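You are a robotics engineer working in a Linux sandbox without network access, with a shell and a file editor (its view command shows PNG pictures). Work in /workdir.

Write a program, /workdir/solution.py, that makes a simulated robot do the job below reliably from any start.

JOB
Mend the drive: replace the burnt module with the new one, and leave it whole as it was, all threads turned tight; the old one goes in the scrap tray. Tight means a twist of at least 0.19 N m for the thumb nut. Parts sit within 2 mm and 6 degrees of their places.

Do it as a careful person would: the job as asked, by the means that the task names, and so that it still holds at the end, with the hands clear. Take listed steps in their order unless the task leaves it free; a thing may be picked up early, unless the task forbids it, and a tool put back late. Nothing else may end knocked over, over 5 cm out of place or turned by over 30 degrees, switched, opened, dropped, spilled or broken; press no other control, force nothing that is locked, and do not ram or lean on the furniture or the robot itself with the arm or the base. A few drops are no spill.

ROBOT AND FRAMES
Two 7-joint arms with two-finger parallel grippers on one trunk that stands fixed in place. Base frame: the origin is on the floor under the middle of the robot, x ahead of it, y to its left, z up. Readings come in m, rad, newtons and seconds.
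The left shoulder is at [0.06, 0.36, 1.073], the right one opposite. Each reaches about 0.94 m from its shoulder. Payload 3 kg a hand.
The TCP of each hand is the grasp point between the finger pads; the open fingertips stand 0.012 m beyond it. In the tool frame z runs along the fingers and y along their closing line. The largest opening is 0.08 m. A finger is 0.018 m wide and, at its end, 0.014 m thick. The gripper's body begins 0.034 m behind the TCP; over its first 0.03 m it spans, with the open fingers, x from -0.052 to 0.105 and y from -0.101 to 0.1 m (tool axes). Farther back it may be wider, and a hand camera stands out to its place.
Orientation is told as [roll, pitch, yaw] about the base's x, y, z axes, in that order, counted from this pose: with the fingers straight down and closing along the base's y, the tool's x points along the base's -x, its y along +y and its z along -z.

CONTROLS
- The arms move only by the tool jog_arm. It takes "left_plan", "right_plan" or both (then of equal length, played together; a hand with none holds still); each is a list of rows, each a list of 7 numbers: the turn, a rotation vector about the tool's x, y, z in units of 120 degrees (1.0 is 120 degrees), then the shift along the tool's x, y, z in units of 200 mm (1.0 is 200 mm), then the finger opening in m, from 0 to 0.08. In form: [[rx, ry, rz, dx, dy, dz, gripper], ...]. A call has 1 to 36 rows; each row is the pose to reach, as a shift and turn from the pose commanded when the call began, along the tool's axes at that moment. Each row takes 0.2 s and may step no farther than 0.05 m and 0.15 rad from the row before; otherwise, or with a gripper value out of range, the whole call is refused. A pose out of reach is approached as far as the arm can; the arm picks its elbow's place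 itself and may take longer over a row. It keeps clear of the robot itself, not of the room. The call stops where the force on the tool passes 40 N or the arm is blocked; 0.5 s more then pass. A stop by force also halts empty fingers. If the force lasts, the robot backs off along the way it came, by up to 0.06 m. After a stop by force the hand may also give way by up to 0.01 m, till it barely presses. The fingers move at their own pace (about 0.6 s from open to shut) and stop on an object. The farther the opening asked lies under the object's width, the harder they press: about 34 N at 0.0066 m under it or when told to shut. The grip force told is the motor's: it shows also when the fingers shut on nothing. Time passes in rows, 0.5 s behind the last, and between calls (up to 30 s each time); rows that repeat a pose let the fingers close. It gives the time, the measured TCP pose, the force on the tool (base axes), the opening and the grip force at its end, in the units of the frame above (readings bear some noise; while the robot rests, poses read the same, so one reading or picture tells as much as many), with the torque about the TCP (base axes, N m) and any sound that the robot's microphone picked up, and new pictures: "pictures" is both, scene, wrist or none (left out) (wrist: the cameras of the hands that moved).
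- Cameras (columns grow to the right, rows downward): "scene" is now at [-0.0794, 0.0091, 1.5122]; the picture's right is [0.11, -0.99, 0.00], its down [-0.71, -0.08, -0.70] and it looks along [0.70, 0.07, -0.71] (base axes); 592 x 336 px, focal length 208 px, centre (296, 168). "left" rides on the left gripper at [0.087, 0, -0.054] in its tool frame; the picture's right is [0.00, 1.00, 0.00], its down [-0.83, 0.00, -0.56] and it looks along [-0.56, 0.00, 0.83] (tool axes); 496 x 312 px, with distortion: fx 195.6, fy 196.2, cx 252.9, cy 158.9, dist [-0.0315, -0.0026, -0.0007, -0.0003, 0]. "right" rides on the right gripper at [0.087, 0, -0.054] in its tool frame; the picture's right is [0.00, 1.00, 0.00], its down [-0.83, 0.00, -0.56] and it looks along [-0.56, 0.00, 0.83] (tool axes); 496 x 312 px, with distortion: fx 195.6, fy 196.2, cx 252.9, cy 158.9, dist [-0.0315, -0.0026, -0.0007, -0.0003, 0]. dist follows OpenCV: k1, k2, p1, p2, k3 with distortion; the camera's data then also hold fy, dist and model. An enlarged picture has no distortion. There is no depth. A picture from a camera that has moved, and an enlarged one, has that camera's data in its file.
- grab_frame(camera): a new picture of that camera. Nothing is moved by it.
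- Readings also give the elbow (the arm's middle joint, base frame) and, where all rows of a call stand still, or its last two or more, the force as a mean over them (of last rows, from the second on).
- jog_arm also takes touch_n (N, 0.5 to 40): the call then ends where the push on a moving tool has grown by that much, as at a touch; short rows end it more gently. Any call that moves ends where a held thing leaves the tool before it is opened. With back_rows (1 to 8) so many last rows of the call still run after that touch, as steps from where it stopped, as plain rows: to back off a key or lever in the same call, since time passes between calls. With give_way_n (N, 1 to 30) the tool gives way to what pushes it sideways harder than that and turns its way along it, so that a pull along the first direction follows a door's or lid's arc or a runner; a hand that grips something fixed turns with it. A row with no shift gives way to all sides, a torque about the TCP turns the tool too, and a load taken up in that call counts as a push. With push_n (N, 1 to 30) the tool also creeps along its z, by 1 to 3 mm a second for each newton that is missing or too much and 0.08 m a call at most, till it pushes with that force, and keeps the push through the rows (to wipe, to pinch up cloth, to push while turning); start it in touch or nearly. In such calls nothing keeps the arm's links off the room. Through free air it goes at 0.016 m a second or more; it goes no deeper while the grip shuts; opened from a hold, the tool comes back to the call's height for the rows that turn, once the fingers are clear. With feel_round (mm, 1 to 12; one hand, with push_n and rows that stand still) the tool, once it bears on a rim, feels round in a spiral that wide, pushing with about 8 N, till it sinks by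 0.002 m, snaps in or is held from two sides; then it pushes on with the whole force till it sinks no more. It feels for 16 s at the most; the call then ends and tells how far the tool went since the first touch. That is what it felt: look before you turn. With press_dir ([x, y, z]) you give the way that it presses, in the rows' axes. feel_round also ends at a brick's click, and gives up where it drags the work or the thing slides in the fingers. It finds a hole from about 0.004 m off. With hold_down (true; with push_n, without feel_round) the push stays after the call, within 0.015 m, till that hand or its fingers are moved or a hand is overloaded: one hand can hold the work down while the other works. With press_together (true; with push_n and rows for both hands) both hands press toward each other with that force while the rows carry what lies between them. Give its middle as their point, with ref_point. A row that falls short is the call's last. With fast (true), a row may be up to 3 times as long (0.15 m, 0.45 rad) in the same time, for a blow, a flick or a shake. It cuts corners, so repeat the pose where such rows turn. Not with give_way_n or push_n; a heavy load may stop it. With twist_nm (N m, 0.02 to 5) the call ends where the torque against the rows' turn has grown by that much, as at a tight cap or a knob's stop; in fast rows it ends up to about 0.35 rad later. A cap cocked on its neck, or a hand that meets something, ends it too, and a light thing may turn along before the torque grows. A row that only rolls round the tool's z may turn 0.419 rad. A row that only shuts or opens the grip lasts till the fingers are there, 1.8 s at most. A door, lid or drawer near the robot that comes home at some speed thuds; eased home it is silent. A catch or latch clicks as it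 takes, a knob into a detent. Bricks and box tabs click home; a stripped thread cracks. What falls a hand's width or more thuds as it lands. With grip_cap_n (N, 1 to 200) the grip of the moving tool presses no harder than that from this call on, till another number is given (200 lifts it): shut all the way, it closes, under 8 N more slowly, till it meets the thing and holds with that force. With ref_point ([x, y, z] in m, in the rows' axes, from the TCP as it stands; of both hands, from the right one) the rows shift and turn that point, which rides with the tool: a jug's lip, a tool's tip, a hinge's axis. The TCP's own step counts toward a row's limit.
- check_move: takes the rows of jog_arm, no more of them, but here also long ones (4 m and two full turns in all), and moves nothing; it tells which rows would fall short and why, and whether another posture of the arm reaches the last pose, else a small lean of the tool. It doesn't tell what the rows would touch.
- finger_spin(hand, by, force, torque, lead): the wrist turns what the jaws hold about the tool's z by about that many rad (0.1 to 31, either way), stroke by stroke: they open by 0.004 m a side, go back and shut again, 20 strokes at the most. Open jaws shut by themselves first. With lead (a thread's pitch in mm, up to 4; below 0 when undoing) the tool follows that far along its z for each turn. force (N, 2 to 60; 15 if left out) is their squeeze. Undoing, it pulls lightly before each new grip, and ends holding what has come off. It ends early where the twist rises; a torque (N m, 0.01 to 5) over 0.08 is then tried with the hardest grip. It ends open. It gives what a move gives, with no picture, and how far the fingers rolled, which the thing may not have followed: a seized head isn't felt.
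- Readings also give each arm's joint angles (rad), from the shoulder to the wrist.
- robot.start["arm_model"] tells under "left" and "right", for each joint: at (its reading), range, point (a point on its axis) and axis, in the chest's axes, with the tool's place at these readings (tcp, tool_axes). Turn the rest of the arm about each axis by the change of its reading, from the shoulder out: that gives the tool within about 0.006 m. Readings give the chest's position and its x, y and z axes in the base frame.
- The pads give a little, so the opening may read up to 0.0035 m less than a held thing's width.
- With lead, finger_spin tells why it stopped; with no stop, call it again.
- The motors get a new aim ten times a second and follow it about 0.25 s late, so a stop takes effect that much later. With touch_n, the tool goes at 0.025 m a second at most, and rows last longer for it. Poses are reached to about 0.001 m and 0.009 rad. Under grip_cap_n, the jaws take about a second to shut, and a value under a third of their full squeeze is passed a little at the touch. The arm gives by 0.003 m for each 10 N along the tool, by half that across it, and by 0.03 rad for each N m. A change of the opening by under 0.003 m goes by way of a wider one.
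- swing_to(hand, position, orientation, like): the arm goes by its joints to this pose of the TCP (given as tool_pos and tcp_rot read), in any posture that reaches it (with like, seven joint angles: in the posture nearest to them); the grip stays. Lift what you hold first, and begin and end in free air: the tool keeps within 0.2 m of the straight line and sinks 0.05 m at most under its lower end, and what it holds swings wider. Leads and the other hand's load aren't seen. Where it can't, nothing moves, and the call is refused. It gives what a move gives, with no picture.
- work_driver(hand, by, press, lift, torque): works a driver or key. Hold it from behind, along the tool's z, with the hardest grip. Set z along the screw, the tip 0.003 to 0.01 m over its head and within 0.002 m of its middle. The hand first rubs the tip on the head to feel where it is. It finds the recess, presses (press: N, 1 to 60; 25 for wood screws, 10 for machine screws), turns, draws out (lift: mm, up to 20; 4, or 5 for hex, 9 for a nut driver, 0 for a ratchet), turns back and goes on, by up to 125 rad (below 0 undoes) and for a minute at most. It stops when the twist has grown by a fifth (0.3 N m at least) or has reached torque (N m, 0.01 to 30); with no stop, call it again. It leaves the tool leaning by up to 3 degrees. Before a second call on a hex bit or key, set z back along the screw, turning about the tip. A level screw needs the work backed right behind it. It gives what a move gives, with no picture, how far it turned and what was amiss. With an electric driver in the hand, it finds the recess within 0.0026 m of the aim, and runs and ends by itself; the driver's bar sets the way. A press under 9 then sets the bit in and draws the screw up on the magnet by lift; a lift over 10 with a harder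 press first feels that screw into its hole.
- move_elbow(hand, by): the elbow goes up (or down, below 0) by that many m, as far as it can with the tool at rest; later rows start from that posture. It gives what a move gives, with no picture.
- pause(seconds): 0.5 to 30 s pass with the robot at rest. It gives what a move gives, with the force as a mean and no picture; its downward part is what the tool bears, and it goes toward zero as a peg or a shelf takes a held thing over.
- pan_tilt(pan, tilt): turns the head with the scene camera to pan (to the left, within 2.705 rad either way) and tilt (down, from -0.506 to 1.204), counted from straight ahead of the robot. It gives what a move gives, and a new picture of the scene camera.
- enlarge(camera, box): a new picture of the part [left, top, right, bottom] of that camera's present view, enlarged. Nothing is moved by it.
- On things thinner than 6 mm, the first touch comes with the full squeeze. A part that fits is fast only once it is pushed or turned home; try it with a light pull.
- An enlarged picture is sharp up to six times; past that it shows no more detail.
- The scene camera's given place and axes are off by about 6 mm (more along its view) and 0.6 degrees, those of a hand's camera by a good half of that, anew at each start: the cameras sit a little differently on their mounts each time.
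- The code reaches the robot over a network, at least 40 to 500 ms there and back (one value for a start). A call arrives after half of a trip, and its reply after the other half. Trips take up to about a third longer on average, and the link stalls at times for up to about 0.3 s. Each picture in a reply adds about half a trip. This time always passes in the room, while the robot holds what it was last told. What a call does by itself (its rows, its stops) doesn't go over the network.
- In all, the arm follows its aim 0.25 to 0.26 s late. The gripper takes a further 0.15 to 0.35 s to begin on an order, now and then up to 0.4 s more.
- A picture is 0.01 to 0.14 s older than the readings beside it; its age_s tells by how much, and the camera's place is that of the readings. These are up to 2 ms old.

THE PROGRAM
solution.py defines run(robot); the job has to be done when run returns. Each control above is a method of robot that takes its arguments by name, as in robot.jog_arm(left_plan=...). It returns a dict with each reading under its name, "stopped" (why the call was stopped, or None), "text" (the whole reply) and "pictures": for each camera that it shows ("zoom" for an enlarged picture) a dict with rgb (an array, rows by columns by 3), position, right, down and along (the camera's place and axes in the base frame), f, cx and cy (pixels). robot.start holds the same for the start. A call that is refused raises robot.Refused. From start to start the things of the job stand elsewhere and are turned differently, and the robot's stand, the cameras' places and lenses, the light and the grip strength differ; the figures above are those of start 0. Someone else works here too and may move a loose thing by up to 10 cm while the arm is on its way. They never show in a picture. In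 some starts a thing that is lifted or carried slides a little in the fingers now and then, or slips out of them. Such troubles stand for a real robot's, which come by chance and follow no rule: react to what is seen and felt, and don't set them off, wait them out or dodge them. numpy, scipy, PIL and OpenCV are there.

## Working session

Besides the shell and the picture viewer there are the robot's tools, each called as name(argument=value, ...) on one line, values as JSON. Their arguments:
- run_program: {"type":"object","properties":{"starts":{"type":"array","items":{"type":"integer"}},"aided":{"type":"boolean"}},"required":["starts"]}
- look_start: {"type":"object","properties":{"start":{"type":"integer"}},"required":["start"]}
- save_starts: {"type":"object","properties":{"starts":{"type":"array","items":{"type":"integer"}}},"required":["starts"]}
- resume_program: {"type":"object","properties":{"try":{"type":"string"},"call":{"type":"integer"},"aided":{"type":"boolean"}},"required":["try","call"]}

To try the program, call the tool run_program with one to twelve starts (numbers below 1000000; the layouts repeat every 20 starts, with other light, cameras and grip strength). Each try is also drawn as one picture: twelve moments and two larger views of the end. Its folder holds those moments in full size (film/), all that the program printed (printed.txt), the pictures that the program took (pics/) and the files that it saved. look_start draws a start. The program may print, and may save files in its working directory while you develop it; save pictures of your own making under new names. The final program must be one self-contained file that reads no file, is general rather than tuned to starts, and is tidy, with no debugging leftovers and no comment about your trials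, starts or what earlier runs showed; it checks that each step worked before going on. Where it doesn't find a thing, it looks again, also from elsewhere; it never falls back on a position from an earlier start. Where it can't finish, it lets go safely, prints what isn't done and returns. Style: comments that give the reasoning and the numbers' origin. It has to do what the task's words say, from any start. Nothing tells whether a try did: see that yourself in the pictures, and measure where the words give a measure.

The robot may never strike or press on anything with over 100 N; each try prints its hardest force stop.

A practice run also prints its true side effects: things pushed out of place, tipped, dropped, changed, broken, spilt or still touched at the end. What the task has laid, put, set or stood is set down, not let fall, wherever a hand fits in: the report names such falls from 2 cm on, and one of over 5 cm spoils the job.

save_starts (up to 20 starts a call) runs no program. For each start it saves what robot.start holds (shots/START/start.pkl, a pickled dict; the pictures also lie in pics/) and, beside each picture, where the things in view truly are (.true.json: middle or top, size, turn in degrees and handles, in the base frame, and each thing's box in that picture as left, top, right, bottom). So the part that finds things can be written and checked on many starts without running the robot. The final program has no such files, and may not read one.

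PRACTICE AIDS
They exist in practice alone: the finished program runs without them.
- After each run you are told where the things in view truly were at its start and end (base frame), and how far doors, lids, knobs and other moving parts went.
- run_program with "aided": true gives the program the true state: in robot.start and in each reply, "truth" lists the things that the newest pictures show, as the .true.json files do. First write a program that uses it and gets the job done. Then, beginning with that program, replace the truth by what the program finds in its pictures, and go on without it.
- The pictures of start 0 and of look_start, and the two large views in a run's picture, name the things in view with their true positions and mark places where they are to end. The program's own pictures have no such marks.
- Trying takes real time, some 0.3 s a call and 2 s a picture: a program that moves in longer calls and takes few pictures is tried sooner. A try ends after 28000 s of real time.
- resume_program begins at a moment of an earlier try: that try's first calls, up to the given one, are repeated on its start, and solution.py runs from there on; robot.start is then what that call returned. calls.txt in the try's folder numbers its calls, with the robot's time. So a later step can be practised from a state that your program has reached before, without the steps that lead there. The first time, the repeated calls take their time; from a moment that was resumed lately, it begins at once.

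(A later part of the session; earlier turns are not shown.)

```bash
cd /workdir; cat src/f_look.py
```

```text
# ---------------------------------------------------------------- knowing where things are

SEEN = 0.42  # true fits bear out over half of a thing's edges, chance fits a third at most
EXPECTED = 0.35  # enough for a fit just where the thing stood; deep shade takes some of the edges
GLIMPSED = 0.3  # enough for a find from afar, which a closer look checks
CONFIRMED = 3.5  # evidence from three close pictures; a nut gives 6 or more, clutter 2
LEVEL = np.array([0, 0, 0.03, 2 * MM, 2 * MM, 0])  # freedom of a thing that stands on a known height
LOOSE = np.array([0.12, 0.12, 0.05, 3 * MM, 3 * MM, 4 * MM])  # of a thing that lies anyhow
PINCHED = np.array([0.005, 0.05, 0.005, 2 * MM, 0.4 * MM, 2 * MM])  # between the pads, in the tool's axes
MOUNT = np.array([0.006, 0.006, 0.006, 4 * MM, 4 * MM, 5 * MM])  # the hand camera's stated error
SPARE = 0.014  # height kept free under hand and load, which may slide some 5 mm in the fingers

# How a fallen part may be tipped, as (axis, angle): onto a face, or else propped on something.
LYING = [(0, 0), (0, 180), (0, 90), (90, 90)]
LEANING = [(axis, angle) for axis in (0, 90) for angle in range(18, 180, 18) if angle != 90]


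class Scene:
    """The things of the job, the looking for them, and moves that keep clear of them."""

    def __init__(self, robot):
        self.robot, self.hand, self.bench = robot, Hand(robot, "left"), Bench()
        self.lens = robot.start["pictures"]["left"]
        self.mount, self.balance, self.offsets = frame(), 1.0, []
        self.grasped = 0.0  # the fingers' gap when they took their load
        self.drive = Thing("drive", drive_shape(), (150, 110, 20), ("blue", "yellow"), symmetry=1)
        self.tray = Thing("scrap tray", tray_shape(), (110, 90, 25), ("red",))
        self.plate = Thing("spares plate", plate_shape(), (70, 60, 8), ("pink", "copper"))
        self.burnt, self.new = module("burnt module", ("dark",)), module("new module", ("copper",), ("pale",))
        self.burnt.is_scrap = True
        self.layers = [layer("heat sink", sink_shape(), 24, ("pale", "dark"), 34, 20),
                       layer("fan", fan_shape(), 15, ("dark", "red"), 58, 14.5),
                       layer("finger guard", guard_shape(), 10, ("yellow",), 73, 13.5)]
        self.nuts = [thumb_nut("first nut", 1), thumb_nut("second nut", -1)]
        self.supports = [self.drive, self.tray, self.plate]
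        self.parts = [self.burnt, self.new, *self.layers, *self.nuts]
        for part in (self.burnt, *self.layers, *self.nuts):
            part.carrier, part.local = self.drive, part.seat
        self.note_offset(self.lens)

    @property
    def held(self):
        return next((part for part in self.parts if part.carrier is self.hand), None)

    def group(self, thing):
        """The thing and what it carries."""
        return [thing] + [part for part in self.parts if part.carrier is thing]

    def bodies(self, but=()):
        """(shape, pose) of what stands on the bench and has been found."""
        return [(thing.shape, thing.pose) for thing in (*self.supports, *self.parts)
                if thing not in but and thing.carrier is not self.hand and not thing.lost
                and (thing.carrier or thing).local is not None]

    # ------------------------------------------------------------ pictures

    def note_offset(self, picture):
        """The camera's told pose is steadier than the tool's reading, so the tool's pose is taken from it."""
        told = Camera(picture, self.mount).told
        self.offsets.append(inv(self.hand.pose) @ told)
        mean = np.mean(self.offsets, 0)
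        self.offset = frame(mean[:3, 3], Rotation.from_matrix(mean[:3, :3]).as_matrix())
        self.hand.pose = told @ inv(self.offset)

    def look(self, points=None):
        """A picture of the hand's camera, enlarged round the points if any are given."""
        if points is None:
            picture = self.robot.grab_frame(camera="left")["pictures"]["left"]
        else:
            camera = Camera(self.lens, self.mount)
            camera.told = self.hand.pose @ self.offset
            pixels = np.clip(camera.project(points), 0, camera.size)
            half = camera.size / 2 * np.clip((np.ptp(pixels, axis=0) / camera.size).max(), 0.25, 1)
            middle = np.clip((pixels.min(0) + pixels.max(0)) / 2, half, camera.size - half)
            box = [int(round(side)) for side in (*(middle - half), *(middle + half))]
            picture = self.robot.enlarge(camera="left", box=box)["pictures"]["zoom"]
        self.note_offset(picture)
        view = View(picture, self.mount, self.balance)
        view.hand = [(fingers_shape(self.hand.gap), self.hand.pose)]
        if self.held:
            view.hand.append((self.held.shape, self.held.pose))
        return view

    def look_at(self, thing, margin=0.012):
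        around = grid([-margin, margin], [-margin, margin], [-margin / 2, margin / 2])
        points = np.vstack([hull for member in self.group(thing) for hull in member.shape.hulls(member.pose)])
        return self.look((points[:, None] + around).reshape(-1, 3))

    # ------------------------------------------------------------ fitting

    def match(self, views, thing, poses, shifts, step, freedom, axes=None, keep=3):
        """The best fit of the thing near any of the poses and shifts."""
        parts = [(member.shape, frame() if member is thing else member.local) for member in self.group(thing)]
        for view in views:
            view.others = self.bodies(but=self.group(thing))
        fits = [refine(views, parts, pose, freedom, axes, slack=max(0.6 * step, 1.5 * MM))
                for pose in poses[:1] + scan(views, parts, poses, shifts, step, keep)]
        fits = [fit._replace(share=fit.share * max(self.colour_share(view, thing, fit.pose) for view in views))
                for fit in fits]
        return max(fits, key=evidence)

    @staticmethod
    def colour_share(view, thing, pose):
        """1 if the thing's colours cover a good part of it. Glare and mirrored mat may take the rest."""
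        points = carry(pose, (thing.filling(thing.size[1] / 8) - UP * thing.size[2]) * (0.8, 0.8, 0.5) + UP * thing.size[2])
        points = points[view.shows(points)]
        if len(points) < 10:
            return 0.0
        return min(1.0, sample(view.coloured(*thing.colours), view.project(points)[None]).mean() / 0.25)

    @staticmethod
    def turned_as_before(thing, pose):
        """Of the poses that look alike, the one nearest to how the thing stood (or to the base's axes)."""
        before = frame() if thing.local is None else thing.pose
        count = thing.symmetry or 360
        return min((pose @ turn(UP * 2 * np.pi * k / count) for k in range(count)), key=lambda p: apart(p, before)[1])

    def spot(self, thing, view=None):
        """Measure a thing that stands about where it is expected. False if it doesn't.

        A grille or a tray that is shifted still fits half of its edges. So the scan is wide, and it is
        made anew round a fit that lies far out.
        """
        view = view or self.look_at(thing)
        step = 2 * MM
        swings = spread(8 * DEG, min(4 * DEG, 2 * step / thing.size[0])) if thing.symmetry else [0]
        freedom = LEVEL * (1, 1, 0, 1, 1, 1) if not thing.symmetry and tilt_of(thing.pose) < DEG else LEVEL
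        if tilt_of(self.hand.pose) < 170 * DEG:  # at a flat view, a small error in height would make a large one ahead
            freedom = freedom + np.concatenate([0 * UP, 0.5 * MM * UP])
        shifts = grid(*[spread(0.006 + thing.size[0] / 6, step)] * 2, [0])
        pose = thing.pose
        for _ in range(3):
            poses = [standing(pose[:3, 3], yaw) @ frame(axes=pose[:3, :3]) for yaw in sorted(swings, key=abs)]
            fit = self.match([view], thing, poses, shifts, step, freedom)
            if not fit.share or np.all(np.array(apart(fit.pose, pose)) < (5 * MM, 5 * DEG)):
                break
            pose = fit.pose
        if fit.share < (EXPECTED if apart(fit.pose, thing.pose)[0] < 2.5 * MM else SEEN):
            return False
        if len(self.group(thing)) > 1:  # what it carries has some play, so its own edges have the last word
            view.others = self.bodies(but=[thing])
            own = refine([view], [(thing.shape, frame())], fit.pose, freedom, slack=0.6 * MM)
            fit = own if own.share else fit
        thing.put(raised(fit.pose, thing.pose[2, 3] - fit.pose[2, 3]), thing.carrier)
        return True

    def nut_height(self, nut, view):
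        """How high over its seat the nut stands on its stud, or None if it isn't there."""
        seat = self.drive.pose @ nut.seat
        freedom = np.array([0.01, 0.01, 0, 0.2 * MM, 0.2 * MM, 2 * MM])
        fit = self.match([view], nut, [seat], grid([0], [0], np.arange(-2, 12) * MM), MM, freedom)
        if fit.share < SEEN:
            return None
        height = fit.pose[2, 3] - seat[2, 3]
        nut.put(standing(seat[:3, 3] + UP * height, yaw_of(nut.pose)), self.drive)
        return height

    def inspect_load(self):
        """Measure how the load sits in the fingers; it may have slid or swung about the closing line."""
        thing = self.held
        view = self.look_at(thing)
        view.hand = view.hand[:1]
        for swing, slide in ((20 * DEG, 9 * MM), (60 * DEG, 15 * MM)):
            poses = [self.hand.pose @ turn((0, part, 0)) @ thing.local for part in sorted(spread(swing, 4 * DEG), key=abs)]
            shifts = grid(spread(slide, 1.5 * MM), [0], spread(slide, 1.5 * MM)) @ self.hand.pose[:3, :3].T
            fit = self.match([view], thing, poses, shifts, 1.5 * MM, PINCHED, self.hand.pose, keep=4)
            if fit.share >= SEEN:
                thing.put(fit.pose, self.hand)
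                return True
        return False

    # ------------------------------------------------------------ searching

    def likely_places(self, view, thing, colours):
        """Where patches of the thing's colours and size lie, as points on whatever is under them."""
        unhidden, half = view.unhidden(self.bodies(but=self.supports + self.group(thing))), thing.size[2] / 2
        chart = self.bench.chart(view, view.coloured(*colours) * unhidden, half)
        chart *= self.bench.top & (self.bench.strangers == 0)
        side = thing.size[1] / self.bench.CELL
        patch = cv2.GaussianBlur(chart, (0, 0), side / 3) - cv2.GaussianBlur(chart, (0, 0), side)
        rows, columns = np.nonzero((patch == cv2.dilate(patch, np.ones((int(side) | 1,) * 2))) & (patch > 0.06))
        relief = self.bench.relief(self.bodies(but=self.group(thing)) if thing in self.parts else [], 0)
        places = []
        for k in np.argsort(-patch[rows, columns])[:5]:
            low = self.bench.places[rows[k], columns[k]] + UP * half
            ray = low + np.outer(np.linspace(0.1, 0, 101) / (view.eye[2] - low[2]), view.eye - low)
            floor = self.bench.at(relief, ray)
            sunk = ray[:, 2] - half - floor
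            hit = np.argmax((sunk < 1e-5) & (sunk > -2 * MM))  # a ray that runs into a wall goes on behind it
            places.append(np.array([*ray[hit, :2], floor[hit]]))
        return places

    @staticmethod
    def attitudes(thing, tips, step):
        """The thing on the origin, tipped in each of these ways and at all headings."""
        poses = []
        for tipped in (thing.laid(*tip) for tip in tips):
            sweep = 2 * np.pi / (thing.symmetry or 360) if abs(tipped[2, 2]) > 0.99 else 2 * np.pi
            poses += [turn(UP * yaw) @ tipped for yaw in np.arange(0, sweep, min(15 * DEG, 2.5 * step / thing.size[0]))]
        return poses

    def search(self, view, thing, tips=LYING[:1]):
        """Fits of the thing at the likely places of the picture."""
        reach, step = 0.006 + thing.size[0] / 4, MM + thing.size[0] / 48  # glare takes a part of the patch
        shifts, poses = grid(spread(reach, step), spread(reach, step), [0]), self.attitudes(thing, tips, step)
        return [self.match([view], thing, [frame(place) @ pose for pose in poses], shifts, step, LEVEL, keep=2 + len(tips))
                for place in self.likely_places(view, thing, thing.top_colours if len(tips) == 1 else thing.colours)]

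    def notice(self, thing, view):
        """Update a thing's place from a wide picture, if that should show it."""
        if thing.local is not None and view.shows(thing.middle[None]).any() and not self.spot(thing, view):
            fit = max(self.search(view, thing), key=evidence, default=NO_FIT)
            if fit.share >= SEEN:
                thing.put(self.turned_as_before(thing, fit.pose))

    def seek(self, thing):
        """Find a thing that was moved or has fallen: from above its last place, then from round about."""
        last, is_part, checked = thing.pose, thing in self.parts, []
        if is_part:
            thing.lose()
        if thing is self.drive:  # its studs may now be anywhere round the hand
            self.go(raised(self.hand.pose, max(0, BENCH + 0.2 - self.hand.pose[2, 3])), step=0.025)
        for ahead, aside, wrist in ((0, 0, -0.5), (0, 0, -2.6), (0, 0, 1.4), (-0.12, 0.15, -0.5), (-0.12, -0.15, -0.5),
                                    (0.1, 0.15, 0), (0.1, -0.15, -1)):
            heading = standing(last[:3, 3], bearing(last[:3, 3]) + wrist)
            self.travel(tool(within_reach([*carry(heading, (ahead - 0.03, aside, 0))[:2], BENCH + 0.2]), yaw_of(heading)))
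            view = self.look()
            if is_part:  # these may have been moved as well, and the part may lie on one of them
                for support in self.supports:
                    self.notice(support, view)
            fits = self.search(view, thing, LYING if is_part else LYING[:1])
            if is_part and not ahead:  # most often it has dropped straight down, perhaps along the studs
                near = self.look(last[:3, 3] + grid([-0.06, 0.06], [-0.06, 0.06], [BENCH - last[2, 3], 0]))
                drops = grid(spread(9 * MM, 3 * MM), spread(9 * MM, 3 * MM), np.arange(BENCH - last[2, 3], 3 * MM, 3 * MM))
                fits += [self.match([near], thing, [last], drops, 3 * MM, LOOSE), *self.search(near, thing, LYING)]
            fits = [fit for fit in fits if fit.share >= GLIMPSED]
            for fit in sorted(fits, key=lambda fit: -evidence(fit) / (0.2 + apart(fit.pose, last)[0]))[:3]:
                middle = carry(fit.pose, UP * thing.size[2] / 2)
                if all(length(middle - other) > 0.012 for other in checked):
                    checked.append(middle)
                    if self.confirm(thing, fit.pose):
                        return
        raise Trouble(f"the {thing.name} isn't found")

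    def confirm(self, thing, pose):
        """Check a find from close by. For a part, pictures from three sides settle how it lies."""
        before = thing.pose
        thing.put(self.turned_as_before(thing, pose))
        if thing not in self.parts:
            self.hover(thing, yaw_of(self.hand.pose))
            if self.spot(thing):
                return True
            thing.put(before)
            return False
        views = []
        for wrist in np.array([-2.1, 0, 2.1]) * (1 if self.hand.wrist < WRIST_MIDDLE else -1):
            self.hover(thing, bearing(thing.middle) + WRIST_MIDDLE + wrist)
            views.append(self.look_at(thing, 0.02))
        poses = [frame(thing.middle - carry(pose, UP * thing.size[2] / 2)) @ pose
                 for pose in self.attitudes(thing, LYING + LEANING, 4 * MM)]
        shifts = grid(spread(0.012, 4 * MM), spread(0.012, 4 * MM), spread(0.008, 4 * MM))
        fit = self.match(views, thing, [thing.pose, *poses], shifts, 4 * MM, LOOSE, keep=12)
        thing.put(before)
        in_drive = carry(inv(self.drive.pose) @ fit.pose, UP * thing.size[2] / 2) - UP * self.drive.size[2] / 2
        is_sunk = thing.shape.lowest(fit.pose) < BENCH - 3 * MM or np.all(np.abs(in_drive) < self.drive.size / 2)
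        if evidence(fit) < CONFIRMED or fit.share < SEEN or is_sunk:
            thing.lose()
            return False
        thing.put(self.turned_as_before(thing, self.right_way_up(views, thing, fit.pose)))
        return True

    @staticmethod
    def right_way_up(views, thing, pose):
        """A layer looks much alike either way up. The few edges that differ tell best in close fits to each picture."""
        parts = [(thing.shape, frame())]
        flipped = refine(views, parts, pose @ frame(UP * thing.size[2]) @ turn((np.pi, 0, 0)), LOOSE, slack=0.8 * MM).pose
        return max(pose, flipped, key=lambda way: sum(max(0, evidence(refine([view], parts, way, LOOSE / 5, slack=0.6 * MM)))
                                                      for view in views))

    # ------------------------------------------------------------ moving about

    def cloud(self, opening):
        """The hand and its load as points in the tool's frame."""
        if self.held:
            return np.vstack([hand_cloud(self.hand.gap), carry(self.held.local, self.held.filling(4 * MM))])
        return np.vstack([hand_cloud(opening), hand_cloud(self.hand.gap)])

    def check_load(self):
        thing = self.held
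        if thing and self.hand.gap < self.grasped - 0.006:
            thing.lose()
            raise Trouble(f"the {thing.name} slipped out of the fingers")

    def go(self, *path, **options):
        """A move through free air."""
        stopped = self.hand.move(*path, **options)
        self.check_load()
        if stopped:
            raise Trouble(f"the arm was stopped: {stopped}")

    def touch(self, target, force, step=2 * MM):
        """A slow move that ends at a touch. Returns how far it fell short."""
        self.hand.move(target, step=step, touch_n=force)
        self.check_load()
        return self.hand.pose[2, 3] - target[2, 3]

    def settle(self, target):
        """The joints stick, so a move ends up to some mm off; small moves take that out."""
        for _ in range(3):
            self.go(target, step=0.01)
            distance, angle = apart(self.hand.pose, target)
            if distance < 0.7 * MM and angle < 0.008:
                return
        if distance > 3 * MM or angle > 0.03:
            raise Trouble("the hand doesn't get to its place")

    def travel(self, target, opening=None):
        """Go to a pose across the bench. Far out, a hand that leans can't swing round; it does so upright."""
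        self.hand.straighten()
        ends = self.hand.pose, target
        if max(map(stretch_of, self.hand.way([target], 0.008, 0.07))) > max(REACH, *map(stretch_of, ends)) + 0.01:
            for end in ends:
                self.skim(self.cleared(tool(within_reach(end[:3, 3]), yaw_of(end)), self.hand.opening), None)
        self.skim(target, opening)

    def cleared(self, pose, opening):
        """The tool pose, raised as far as hand and load need."""
        room = self.bench.headroom(self.bench.relief(self.bodies(), 8 * MM), underside(pose, self.cloud(opening)))
        return raised(pose, max(0, SPARE - room))

    def skim(self, target, opening):
        """Go there as low as is safe, so that a load that slips has no long fall."""
        cloud = self.cloud(self.hand.opening if opening is None else opening)
        relief = np.maximum(self.bench.relief(self.bodies(), 8 * MM), BENCH + 0.014)  # the tray may have been moved
        poses = [self.hand.pose, *self.hand.way([target], 0.008, 0.07)]
        lowest = np.array([pose[2, 3] - self.bench.headroom(relief, underside(pose, cloud)) + SPARE for pose in poses])
        lowest[1:-1] = np.maximum(lowest[1:-1], np.maximum(lowest[:-2], lowest[2:]))  # the arm cuts corners
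        lowest[[0, -1]] = np.maximum(lowest[[0, -1]], (poses[0][2, 3], target[2, 3]))
        corners = [0]  # of a string drawn taut over these heights
        while corners[-1] < len(poses) - 1:
            slopes = (lowest[corners[-1] + 1:] - lowest[corners[-1]]) / np.arange(1, len(poses) - corners[-1])
            corners.append(len(poses) - 1 - int(np.argmax(np.round(slopes[::-1], 5))))
        path = [raised(poses[k], lowest[k] - poses[k][2, 3]) for k in corners] + [target]
        path = [pose for last, pose in zip(poses[:1] + path, path) if pose is target or max(apart(last, pose)) > 1e-3]
        self.go(*path, opening=opening, step=0.025 if self.held else 0.04)

    def hover(self, thing, yaw):
        """Stand over the thing where the camera sees all of it between the fingers."""
        top = max(member.shape.highest(member.pose) for member in self.group(thing.carrier or thing))
        place = within_reach([*thing.middle[:2], top + 0.05])
        wrist = np.clip(wrap(yaw - bearing(place) - WRIST_MIDDLE), -WRIST_PLAY - 0.3, WRIST_PLAY + 0.3)
        pose = tool(place, bearing(place) + WRIST_MIDDLE + wrist)
        self.travel(self.cleared(pose, WIDE), None if self.held else WIDE)

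    def is_free(self, pose, opening, margin=MM):
        """Whether the open hand can come straight down to the pose, with that much to spare."""
        points, sky = underside(pose, hand_cloud(opening)), pose[:3, 3] + 10 * UP
        return (self.bench.headroom(BENCH + self.bench.strangers, points) > MM
                and not any(shape.hides(place, points, sky, margin).any() for shape, place in self.bodies()))

    def awkwardness(self, pose, cloud, relief):
        """A cost, about in m of extra way, for a tool pose that is cramped, far out or much turned."""
        return (30 * max(0, -self.bench.headroom(relief, underside(pose, cloud)))
                + 30 * max(0, stretch_of(pose) - REACH)
                + 2 * max(0, abs(wrist_of(pose) - WRIST_MIDDLE) - WRIST_PLAY - 0.2)
                + 0.02 * abs(wrist_of(pose) - self.hand.wrist))
```

```bash
cd /workdir; sed -n 280,402p src/g_job.py; ls runs/052_start404; cat runs/052_start404/printed.txt
```

```text
        try:
            self.travel(raised(self.over(place), SPARE + 0.004))
            self.inspect_load()
            self.set_down(place)
        except Trouble:
            self.bench.shunned |= length(self.bench.places - place[:3, 3]) < 0.03
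            raise

    # ------------------------------------------------------------ the parts' ways

    def set_aside(self, thing):
        self.pick(thing)
        self.park()

    def scrap(self, thing):
        """Lay the burnt module flat in the middle of the tray."""
        self.pick(thing)
        for _ in range(3):
            cloud, relief = hand_cloud(thing.width + 0.012), self.bench.relief(self.bodies(), 2 * MM)
            over = self.over(frame())
            places = sorted((standing(UP * 4 * MM, yaw) for yaw in np.arange(24) * 15 * DEG),
                            key=lambda place: self.awkwardness(self.tray.pose @ place @ over, cloud, relief))
            place = next((place for place in places if self.is_free(self.tray.pose @ place @ over, self.hand.gap)), None)
            if thing.rest(inv(thing.local))[0] > 0.5:
                raise Trouble(f"the {thing.name} can't be laid flat from this grip")
            expected = self.tray.pose
            if place is not None:
                self.travel(raised(expected @ place @ over, 0.04))
            if place is None or not self.spot(self.tray):
                self.seek(self.tray)
            elif apart(expected, self.tray.pose)[0] < 0.015:
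                break
        else:
            raise Trouble("the hand doesn't get into the tray")
        self.inspect_load()
        self.set_down(self.tray.pose @ place, self.tray)
        self.locate(thing, None)
        if not self.is_in_tray(thing):
            raise Trouble(f"the {thing.name} isn't in the tray")

    def is_in_tray(self, thing):
        x, y, z = carry(inv(self.tray.pose), thing.middle)
        return abs(x) < 0.04 and abs(y) < 0.03 and z < 0.022

    def line_up(self, aim):
        """Bring the load to the tool pose aim(), as measured anew from there in pictures of load and drive."""
        for _ in range(4):
            before = aim()
            if not self.inspect_load():
                raise Trouble(f"the {self.held.name} isn't seen in the fingers")
            if not self.find_drive():
                raise Trouble("the drive was moved")
            self.settle(aim())
            if apart(before, aim())[0] < 2 * MM:
                return

    def fit(self, thing):
        """Lower a layer over the studs, or the new module into its socket."""
        is_module = thing is self.new
        self.pick(thing, self.drive.pose @ thing.seat)
        cloud, relief = hand_cloud(self.hand.gap), self.bench.relief(self.bodies(), 0)
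        seat = min((thing.seat @ turn(UP * flip) for flip in (0, np.pi)),
                   key=lambda s: self.awkwardness(self.drive.pose @ s @ inv(thing.local), cloud, relief)
                   + 0.2 * apart(s, thing.seat)[1] / np.pi)  # the same way round as it was, if the arm can

        def seated():
            return self.drive.pose @ seat @ inv(thing.local)

        mouth = 4 * MM if is_module else STUD_TOP * MM - seat[2, 3]  # where it first meets socket or studs
        if is_module:
            self.travel(backed(seated(), 0.06, mouth + SPARE))
            self.inspect_load()
            self.check_hold()
            self.go(backed(seated(), 0.008, mouth + 0.009), step=0.015)
        else:
            self.travel(raised(seated(), mouth + SPARE + 0.002))
        stride = (MM, 1.6 * MM if is_module else MM)  # of further tries round the aim; the socket leaves that much
        for miss in np.array([(0, 0), (0, 0), (0, 1), (0, -1), (1, 0), (-1, 0)]) * stride:
            self.line_up(lambda: raised(seated(), mouth + 0.004))
            self.check_hold()
            target = frame(self.drive.pose[:3, :2] @ miss) @ seated()
            self.settle(raised(target, mouth + 0.002))  # the joints stick, and a longer way down may stray
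            short = self.touch(raised(target, max(mouth - 0.005, 0)), 10, step=1.5 * MM)
            if short < 2 * MM and not is_module:
                short = self.touch(target, 12, step=4 * MM)
            if short < 2 * MM:
                self.touch(raised(target, -1.5 * MM), 6, step=MM)
                break
            self.go(raised(self.hand.pose, target[2, 3] + mouth + 0.006 - self.hand.pose[2, 3]), step=0.005)
        else:
            raise Trouble(f"the {thing.name} doesn't go down to its place")
        thing.put(self.drive.pose @ seat, self.hand)
        self.release(self.drive)
        self.check_seated(thing)

    def check_hold(self):
        """A load that has slid far is better set down and taken anew."""
        distance, angle = min((apart(inv(self.held.local), grip) for grip in self.held.grips), key=lambda gap: gap[1])
        if distance > 0.007 or angle > 8 * DEG:
            raise Trouble(f"the {self.held.name} has slid in the fingers")

    def check_seated(self, thing):
        """See that a part sits within the 2 mm and 6 degrees that are asked. If not, a look from aside decides."""
        believed = thing.local
        for swing in (0, np.copysign(0.7, WRIST_MIDDLE - self.hand.wrist)):
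            self.hover(thing, yaw_of(self.hand.pose) + swing)
            view = self.look_at(self.drive)
            if not self.find_drive(view):
                view = self.look_at(self.drive)
            thing.local = believed
            if self.spot(thing, view):
                distance, angle = apart(thing.local, thing.seat)
                if distance < 1.9 * MM and abs(wrap(angle, np.pi)) < 5 * DEG:
                    return
        raise Trouble(f"the {thing.name} isn't seen in its place")

    # ------------------------------------------------------------ the nuts

    def slide_drive(self, way):
        """Take the whole drive by its stack and slide it along the mat."""
        fan = self.layers[1]
        cloud, relief = hand_cloud(WIDE), self.bench.relief([], 0)
        grip = min((grip @ turn((0, lean, 0)) for grip in fan.grips for lean in (0, -0.17, 0.17)),
calls.txt
film
film.png
pics
printed.txt
solution.py
Trying again, as the new module slipped out of the fingers.
The drive is mended, both nuts are tight and the burnt module lies in the scrap tray.
```

```bash
cd /workdir; cat src/e_bench.py; cat mont.py; ls runs | grep 047; cat runs/047_start304/printed.txt
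```

```text
# ---------------------------------------------------------------- the things and the bench

class Thing:
    """Something of the job. Its pose is kept relative to its carrier: the drive, the tray, the hand or none."""

    def __init__(self, name, shape, size, colours, symmetry=2):
        self.name, self.shape, self.size = name, shape, np.array(size) * MM
        self.colours = self.top_colours = colours
        self.symmetry = symmetry  # how often it looks the same in a full turn; 0 if it is round
        self.carrier, self.local, self.lost = None, None, False

    @property
    def pose(self):
        return self.local if self.carrier is None else self.carrier.pose @ self.local

    @property
    def middle(self):
        return carry(self.pose, UP * self.size[2] / 2)

    def put(self, pose, carrier=None):
        self.carrier, self.lost = carrier, False
        self.local = pose if carrier is None else inv(carrier.pose) @ pose

    def lose(self):
        self.put(self.pose)
        self.lost = True

    def filling(self, step):
        """Points all through its box, in its own frame."""
        xs, ys, zs = (np.linspace(-side / 2, side / 2, 2 + int(side / step)) for side in self.size)
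        return grid(xs, ys, zs + self.size[2] / 2)

    @lru_cache(maxsize=1000)
    def laid(self, heading, angle):
        """Its pose when tipped by angle about a level axis of its own (in degrees), resting on the origin."""
        tipped = turn(np.array([np.cos(heading * DEG), np.sin(heading * DEG), 0]) * angle * DEG) @ frame(-UP * self.size[2] / 2)
        return raised(tipped, -self.shape.lowest(tipped))


class Part(Thing):
    """A thing that the hand takes. seat is its place in the drive, grips are tool poses in its own frame.

    The pads hold it by its core: length and width, and lower and upper end, in mm.
    """

    def __init__(self, name, shape, size, colours, seat, grips, core, symmetry=2):
        super().__init__(name, shape, size, colours, symmetry)
        self.seat, self.grips, self.core = seat, grips, np.array(core) * MM
        self.width, self.is_scrap = self.core[0], False  # scrap may lie upside down

    def loose_grips(self):
        """Grips for it however it lies: (tool pose in its frame, width between the pads, area held in m2)."""
        pad = grid(spread(8 * MM, 2 * MM), [0], np.arange(-5, 12, 2) * MM)
        dx, dy, low, high = self.core
        holds = []  # a frame between two faces with y across them, the faces' size, and their distance
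        for quarter in np.arange(0, 4, 1 if self.symmetry else 0.25):
            face, width = ((dy, dx) if quarter % 2 else (dx, dy)) if self.symmetry else (dx / 2, dx)
            holds.append((standing(UP * (low + high) / 2, quarter * np.pi / 2), (face, high - low), width))
        for side in (-1, 1):  # by top and foot, for one that stands on its side next to something
            holds.append((frame(UP * self.size[2] / 2) @ turn((side * np.pi / 2, 0, 0)),
                          (dx, dy) if self.symmetry else (dx / 2, dx / 2), self.size[2]))
        for middle, face, width in holds:
            half, slope = np.array(face) / 2, np.arcsin((self.pose @ middle)[2, 1])
            if abs(slope) > 20 * DEG:
                continue
            for lean in np.array([-55, -50, -40, -25, -10, 0, 10, 20, 30, 35]) * DEG:
                axes = (inv(self.pose @ middle) @ tool((0, 0, 0), yaw_of(self.pose @ middle), lean, slope))[:3, :3]
                for bite in grid(spread(half[0] + 4 * MM, 4 * MM), [0], spread(half[1] + 4 * MM, 2 * MM)):
                    grip = frame(bite, axes) @ frame((0, 0, -8 * MM))
                    area = np.all(np.abs(carry(grip, pad)[:, ::2]) < half, 1).sum() * (2 * MM) ** 2
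                    if area > 45 * MM ** 2:
                        yield middle @ grip, width, area

    def rest(self, grip):
        """How it is best set down from a grip: (cost, its pose as it touches z = 0, its pose once it has settled).

        The hand leans by some 80 degrees in all before it meets the bench, and a part tips the last 10 by
        itself. So it gets a quarter turn nearer to upright each time. Each quarter that is left costs 1.
        """
        if abs(grip[2, 1]) > 0.7:  # held by top and foot, it can only go onto a side again
            ways = [(line, 1) for line in range(0, 360, 90 if self.symmetry else 15)]
        else:  # tipped about the closing line
            ways = [(round(yaw_of(grip) / DEG) + 90, quarters) for quarters in (0, 1, -1, 2)]
        options = []
        for line, quarters in ways:
            settled = self.laid(line, 90 * quarters)
            left = 0 if quarters == 2 and self.is_scrap else abs(quarters)
            left += 3 * (np.abs(settled[2, :3]) @ self.size > 0.06)  # a layer can't stand on its lug
            for short in (0, -5, 5, -10, 10):
                touching = self.laid(line, 90 * quarters + short)
                pose = touching @ grip
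                scrape = max(0, 1.2 * MM - (hand_cloud(self.width) @ pose[2, :3]).min() - pose[2, 3])
                sags = max(0, 119 * DEG - tilt_of(pose))  # beyond 60 degrees the wrist comes near the bench
                options.append((left + abs(short) / 50 + 2000 * scrape + 20 * sags, touching, settled))
        return min(options, key=lambda option: option[0])


def module(name, colours, sides=()):
    # The studs are in the way of an upright hand. So it takes the module's near end, the fingertips
    # 14 mm from the middle and 7 mm over the foot (the socket is 4 high), and leans away from the studs.
    grips = [backed(tool((0, 0, 6.8 * MM), yaw, 17 * DEG), 14.2 * MM, 0) @ frame((0, 0, -12 * MM))
             for yaw in (np.pi / 2, -np.pi / 2)]
    part = Part(name, module_shape(), (40, 32, 14), colours, frame(UP * BOARD_TOP * MM), grips, (40, 32, 0, 12.4))
    part.colours = colours + sides
    return part


def layer(name, shape, height, colours, foot, grip_height):
    grips = [tool((0, 0, grip_height * MM), yaw) for yaw in (0, np.pi)]
    return Part(name, shape, (88, 50, height), colours, frame(UP * foot * MM), grips, (50, 50, 0, height))


def thumb_nut(name, side):
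    # The fingertips stay 4 mm over the foot, clear of the guard. The rim grips as eight flats; on a tight
    # nut a corner points along the drive.
    grips = [tool((0, 0, 16 * MM), flat * np.pi / 4) for flat in range(8)]
    seat = standing(np.array([STUD_X * side, 0, 83]) * MM, np.pi / 8)
    return Part(name, nut_shape(), (26, 26, 15), ("pale", "dark"), seat, grips, (24.5, 24.5, 5.4, 15), symmetry=0)


class Bench:
    """The bench from above, in cells of 2 mm: where there is free mat, and how high things stand."""

    CELL = 2 * MM
    CORNER = np.array([0.1, -0.6])
    SIZE = (560, 700)

    def __init__(self):
        xs, ys = (corner + np.arange(count) * self.CELL for corner, count in zip(self.CORNER, self.SIZE))
        self.places = np.dstack([*np.meshgrid(xs, ys), np.full(self.SIZE[::-1], BENCH)])
        self.mat, self.top, self.shunned = np.zeros((3, *self.SIZE[::-1]), bool)  # shunned: setting down failed there
        self.strangers = np.zeros(self.SIZE[::-1], np.float32)

    def cells(self, points):
        return (points[..., :2] - self.CORNER) / self.CELL

    def at(self, chart, points):
        column, row = np.moveaxis(np.clip(self.cells(points) + 0.5, 0, np.array(self.SIZE) - 1).astype(int), -1, 0)
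        return chart[row, column]

    def chart(self, view, image, height=0.0):
        """The image laid on a level plane at that height over the bench."""
        return sample(image, view.project(self.places + UP * height))

    def distance(self, region):
        """For each cell of the region, the way to the nearest cell outside it."""
        return cv2.distanceTransform(np.uint8(region), cv2.DIST_L2, 5) * self.CELL

    def see_mat(self, views):
        """The mat is the largest green patch, and the bench top is the rectangle round it."""
        green = np.any([self.chart(view, view.coloured("green")) > 0.7 for view in views], 0)
        count, labels, stats, _ = cv2.connectedComponentsWithStats(
            cv2.morphologyEx(np.uint8(green), cv2.MORPH_OPEN, np.ones((3, 3))))
        if count < 2 or stats[1:, cv2.CC_STAT_AREA].max() * self.CELL ** 2 < 0.03:
            return False
        self.mat = labels == 1 + stats[1:, cv2.CC_STAT_AREA].argmax()
        self.corners = cv2.boxPoints(cv2.minAreaRect(cv2.findNonZero(np.uint8(self.mat))))
        self.top = hull_mask(self.SIZE, [self.corners]) > 0
        return True

    def see_strangers(self, views, bodies):
        """Whatever covers the mat and is none of the bodies gets a height that is on the safe side.

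        Such things (leaflets that lean back, a reel stand) are at most 0.27 m high and rise
        by less than 2 in 1 from 0.04 m at their foot.
        """
        behind, in_sight = np.zeros((2, *self.mat.shape), bool)  # behind a body in some view; plain in some view
        for view in views:
            rays = [hull - view.eye for shape, pose in bodies for hull in shape.hulls(pose)]
            shadows = [self.cells(view.eye + ray * (BENCH - view.eye[2]) / ray[:, 2:]) for ray in rays]
            shadow = cv2.dilate(hull_mask(self.SIZE, shadows), np.ones((9, 9))) > 0
            behind |= shadow
            in_sight |= ~shadow & (self.chart(view, cv2.erode(view.unhidden(), np.ones((25, 25)))) > 0.5)
        covered = np.uint8(self.top & ~self.mat & (in_sight | ~behind))
        large = cv2.morphologyEx(covered, cv2.MORPH_OPEN, np.ones((11, 11)))
        # Grey things mirror the mat in strips, so what lies close round them is taken in.
        covered = cv2.morphologyEx(covered & cv2.dilate(large, np.ones((25, 25))), cv2.MORPH_CLOSE, np.ones((13, 13))) > 0
        self.strangers = np.minimum(0.04 + 2 * self.distance(covered | ~self.top), 0.27) * covered

    def relief(self, bodies, margin):
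        """The height of everything, each thing widened by margin."""
        chart = np.full(self.SIZE[::-1], BENCH, np.float32)
        for hull in sorted((hull for shape, pose in bodies for hull in shape.hulls(pose)), key=lambda h: h[:, 2].max()):
            cv2.fillConvexPoly(chart, cv2.convexHull(np.int32(np.round(self.cells(hull)))), float(hull[:, 2].max()))
        return cv2.dilate(np.maximum(chart, BENCH + self.strangers), np.ones((2 * round(margin / self.CELL) + 1,) * 2))

    def headroom(self, relief, points):
        return (points[:, 2] - self.at(relief, points)).min()


import sys,cv2,numpy as np
out=sys.argv[1]; cols=int(sys.argv[2]); sc=float(sys.argv[3]); fs=sys.argv[4:]
ims=[cv2.imread(f) for f in fs]
ims=[cv2.resize(i,None,fx=sc,fy=sc,interpolation=cv2.INTER_CUBIC if sc>1 else cv2.INTER_AREA) for i in ims]
h=max(i.shape[0] for i in ims); w=max(i.shape[1] for i in ims)
rows=(len(ims)+cols-1)//cols
M=np.zeros((rows*h,cols*w,3),np.uint8)
for k,i in enumerate(ims):
    M[k//cols*h:k//cols*h+i.shape[0],k%cols*w:k%cols*w+i.shape[1]]=i
    cv2.putText(M,fs[k].split('/')[-1][:-4],(k%cols*w+3,k//cols*h+12),0,0.4,(0,255,255),1)
cv2.imwrite(out,M)
047_start300
047_start301
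047_start302
047_start303
047_start304
047_start305
047_start306
047_start307
047_start308
047_start309
047_start310
047_start316
Trying again, as the second nut slipped out of the fingers.
Trying again, as the second nut isn't found.
Trying again, as the second nut isn't found.
Trying again, as the second nut isn't found.
Trying again, as the second nut isn't found.
Trying again, as the second nut isn't found.
Trying again, as the second nut isn't found.
Stopped, as the second nut isn't found. Not done: take the second nut off; lift the finger guard off; lift the fan off; lift the heat sink off; scrap the burnt module; fit the new module; fit the heat sink; fit the fan; fit the finger guard; screw the first nut on; screw the second nut on; tighten the second nut; tighten the first nut; slide the drive back; check the drive
```

View /workdir/runs/052_start404/film.png

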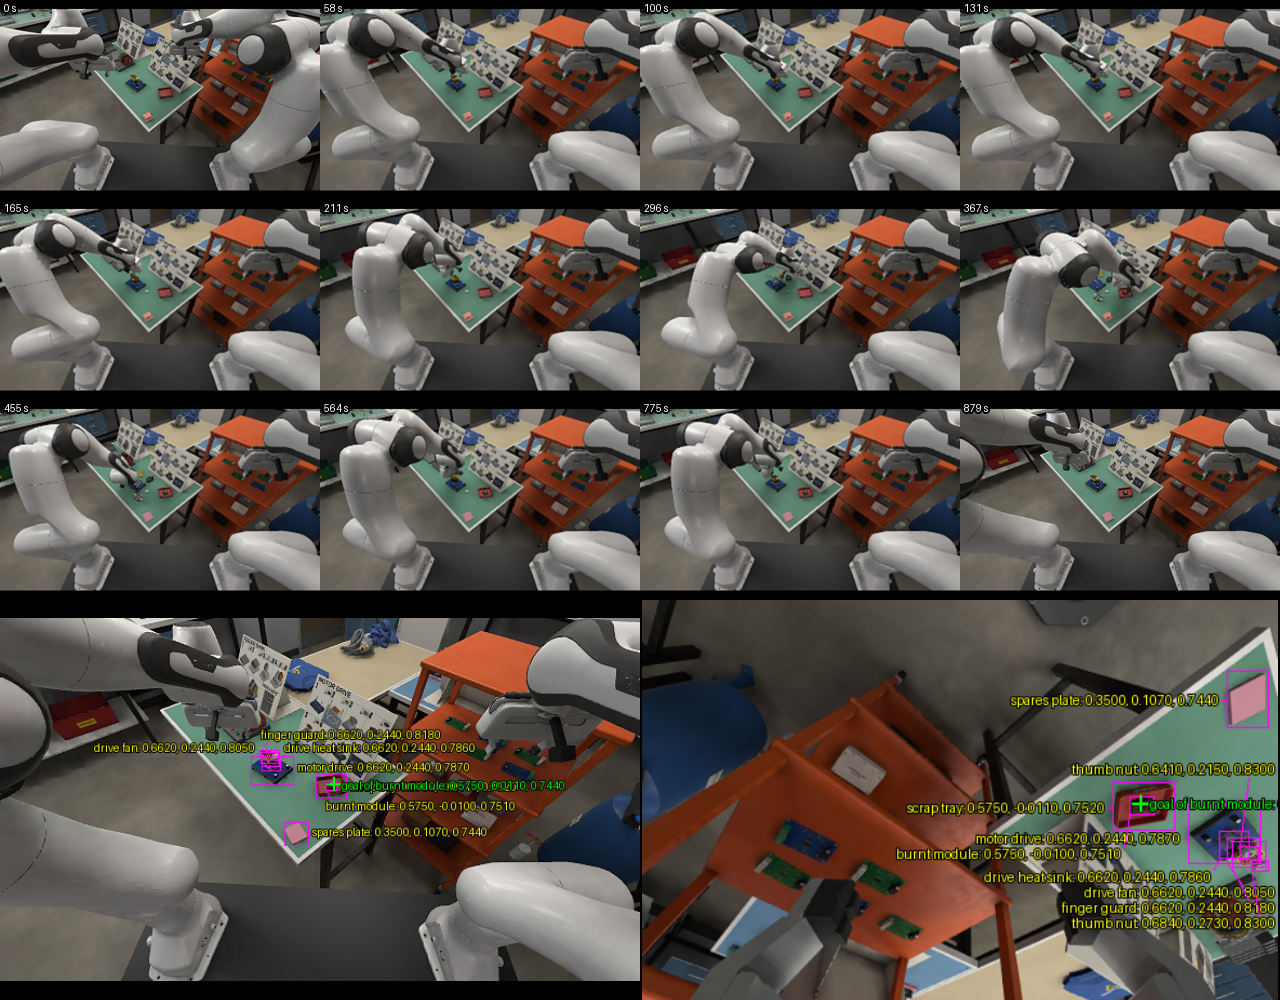

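View /workdir/runs/047_start304/film.png

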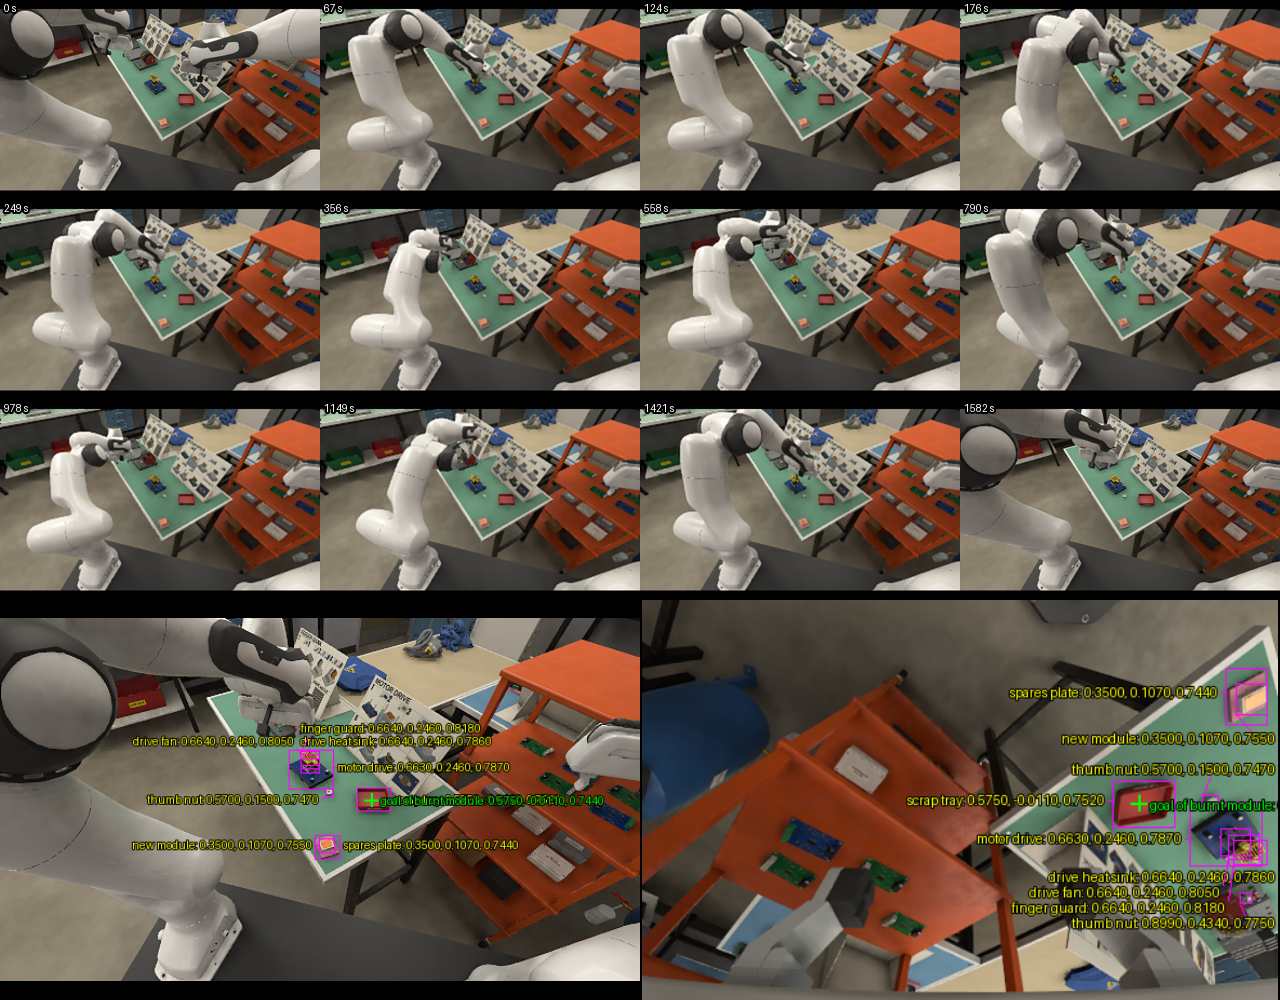

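```bash
cd /workdir; cmp solution.py runs/052_start404/solution.py && echo same; ls runs/052_start404/film; ls runs/052_start404/pics | tail -6; wc -l runs/052_start404/calls.txt; ls -l --time-style=full-iso runs/051_start311/printed.txt runs/051_start325/printed.txt runs/052_start400/printed.txt runs/052_start419/printed.txt; for d in runs/052_*; do f=$(ls $d/pics/*zoom*.png | tail -1); s=${d##*start}; cp $f v/e$s.png; done; python mont.py v/end052.png 4 0.8 v/e40[0-9].png v/e41[069].png; sed -n 1,134p src/d_hand.py
```

```text
same
00_0s.png
01_58s.png
02_100s.png
03_131s.png
04_165s.png
05_211s.png
06_296s.png
07_367s.png
08_455s.png
09_564s.png
10_775s.png
11_879s.png
453_zoom.json
453_zoom.png
483_zoom.json
483_zoom.png
485_zoom.json
485_zoom.png
438 runs/052_start404/calls.txt
-rw-r--r-- 1 agent agent  86 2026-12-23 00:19:17.572130750 +0000 runs/051_start311/printed.txt
-rw-r--r-- 1 agent agent 145 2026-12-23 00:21:21.072135959 +0000 runs/051_start325/printed.txt
-rw-r--r-- 1 agent agent  86 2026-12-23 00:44:44.810028619 +0000 runs/052_start400/printed.txt
-rw-r--r-- 1 agent agent  86 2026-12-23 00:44:43.412195108 +0000 runs/052_start419/printed.txt
# ---------------------------------------------------------------- the hand

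WIDE = 0.08
SHOULDER, SHOULDER_HEIGHT = np.array([0.06, 0.36]), 1.073
STRETCHED = 0.80  # with the fingers down the left arm ends at 0.805 m from its shoulder
REACH = 0.78  # up to here it moves freely
WRIST_MIDDLE = -0.75  # the last joint runs from -3.65 to 2.08 rad
WRIST_PLAY = 2.35  # a stroke from -3.1 to 1.6 rad is six of the nut's eight flats
FINGERS_DOWN = turn((0, np.pi, 0))
HOUSING = grid(spread(0.07, 0.007), spread(0.07, 0.007), [-0.07])  # it reaches some 0.095 m from the wrist's middle


class Trouble(Exception):
    """A step went wrong; it may be tried again."""


def tool(position, yaw, lean=0.0, slope=0.0):
    """A tool pose with the fingers down. The camera trails the heading; lean tips the hand towards it.

    slope is that of the closing line.
    """
    return standing(position, yaw) @ turn((slope, 0, 0)) @ FINGERS_DOWN @ turn((0, -lean, 0))


def backed(pose, back, up):
    """The tool pose drawn back, level, to its camera's side, and raised."""
    yaw = yaw_of(pose)
    return frame((-back * np.cos(yaw), -back * np.sin(yaw), up)) @ pose


def bearing(position):
    """The heading at which the last joint reads zero; it was read off the arm at several places."""
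    return np.arctan2(position[1] - SHOULDER[1], position[0] - SHOULDER[0]) - 0.06


def wrist_of(pose):
    return WRIST_MIDDLE + wrap(yaw_of(pose) - bearing(pose[:3, 3]) - WRIST_MIDDLE)


def wrist_centre(pose):
    """By the arm's model it lies 0.207 m behind the TCP, and from there 0.088 m aside, towards the shoulder."""
    aside = carry(inv(pose), (*SHOULDER, SHOULDER_HEIGHT))[:2]
    return carry(pose, (*(0.088 * aside / length(aside)), -0.207))


def stretch_of(pose):
    """How far the arm is stretched, told as the reach of an upright hand."""
    return length(wrist_centre(pose) - (*SHOULDER, SHOULDER_HEIGHT)) + 0.088


def underside(pose, cloud):
    """A cloud of points that rides on the tool, with those under the wrist's housing, in the base frame."""
    return np.vstack([carry(pose, cloud), wrist_centre(pose) + HOUSING])


def within_reach(position):
    out = np.array(position[:2]) - SHOULDER
    return np.array([*(SHOULDER + out * min(1, REACH / length(out))), position[2]])


class Hand:
    """One arm's moves and readings."""

    def __init__(self, robot, side):
        self.robot, self.side, self.opening = robot, side, WIDE
        self.read(robot.start)

    def read(self, reply):
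        axes = Rotation.from_euler("xyz", reply[self.side + "_tcp_rot"]).as_matrix()
        self.pose = frame(reply[self.side + "_tool_pos"], axes) @ FINGERS_DOWN
        self.gap = reply[self.side + "_finger_gap"]
        self.wrist = reply[self.side + "_joint angles"][6]
        self.twist = reply[self.side + "_torque"][2]  # what a nut sets against being tightened

    def play(self, rows, **options):
        """Run rows of (turn in rad, shift in m, opening). Returns why they were stopped, if so."""
        plan = [[float(value) for value in (*np.divide(spin, 120 * DEG), *np.divide(shift, 0.2), opening)]
                for spin, shift, opening in rows]
        reply = self.robot.jog_arm(**{self.side + "_plan": plan}, **options)
        self.read(reply)
        self.opening = rows[-1][2]
        return reply["stopped"]

    def way(self, path, step, angle):
        """Poses from the present one (left out) through those of the path, at most step and angle apart."""
        poses, wrist = [], self.wrist - WRIST_MIDDLE
        for start, end in zip((self.pose, *path), path):
            swing = wrap(yaw_of(end) - yaw_of(start))
            wrist += swing + bearing(start[:3, 3]) - bearing(end[:3, 3])
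            if abs(swing) > 0.5:  # the long way round, if the last joint's range asks for it
                swing, wrist = swing + wrap(wrist) - wrist, wrap(wrist)
            first, last = (turn(-UP * yaw_of(pose)) @ frame(axes=pose[:3, :3]) for pose in (start, end))
            tip, shift = rotvec_of(inv(first) @ last), end[:3, 3] - start[:3, 3]
            count = int(np.ceil(max(length(shift) / step, np.hypot(swing, length(tip)) / angle, 1)))
            poses += [standing(start[:3, 3] + share * shift, yaw_of(start) + share * swing) @ first @ turn(share * tip)
                      for share in np.arange(1, count + 1) / count]
        return poses

    def move(self, *path, opening=None, step=0.04, **options):
        """Go through the poses, counting from the measured pose. Returns why it was stopped, if so."""
        opening = self.opening if opening is None else opening
        poses = self.way(path, step, 0.12)
        while poses:
            rows = []
            while poses and len(rows) < 36 and (not rows or length(rows[-1][0]) < 2.8):
                aim = poses.pop(0)
                ahead = inv(self.pose) @ aim
                rows.append((rotvec_of(ahead), ahead[:3, 3], opening))
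            stopped = self.play(rows, **options)
            distance, angle = apart(self.pose, aim)
            if stopped or distance > 0.009 or angle > 0.1:
                return stopped or "the pose is out of reach"
            poses = poses and self.way(poses[:1], step, 0.12) + poses[1:]
        return None

    def straighten(self):
        """At a joint's end the arm swings its elbow out and stays so, but the headings count on a high elbow."""
        if tilt_of(self.pose) > 155 * DEG and abs(wrap(self.wrist - wrist_of(self.pose))) > 0.4:
            self.read(self.robot.move_elbow(hand=self.side, by=0.3))

    def grip(self, opening, **options):
        return self.play([((0, 0, 0), (0, 0, 0), opening)], **options)

    def advance(self, way):
        """Along the fingers, counted from the commanded pose: against something firm that makes a push."""
        return self.play([((0, 0, 0), UP * way, self.opening)])

    def roll(self, angle, opening, pitch=0.0, step=0.41, **options):
        """Set the fingers, then roll about them (clockwise from above), following a thread of that pitch."""
        count = max(1, int(np.ceil(abs(angle) / step)))
        angles = np.linspace(0, angle, count + 1)[0 if opening != self.opening else 1:]
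        return self.play([(UP * part, UP * part * pitch / (2 * np.pi), opening) for part in angles], **options)
```

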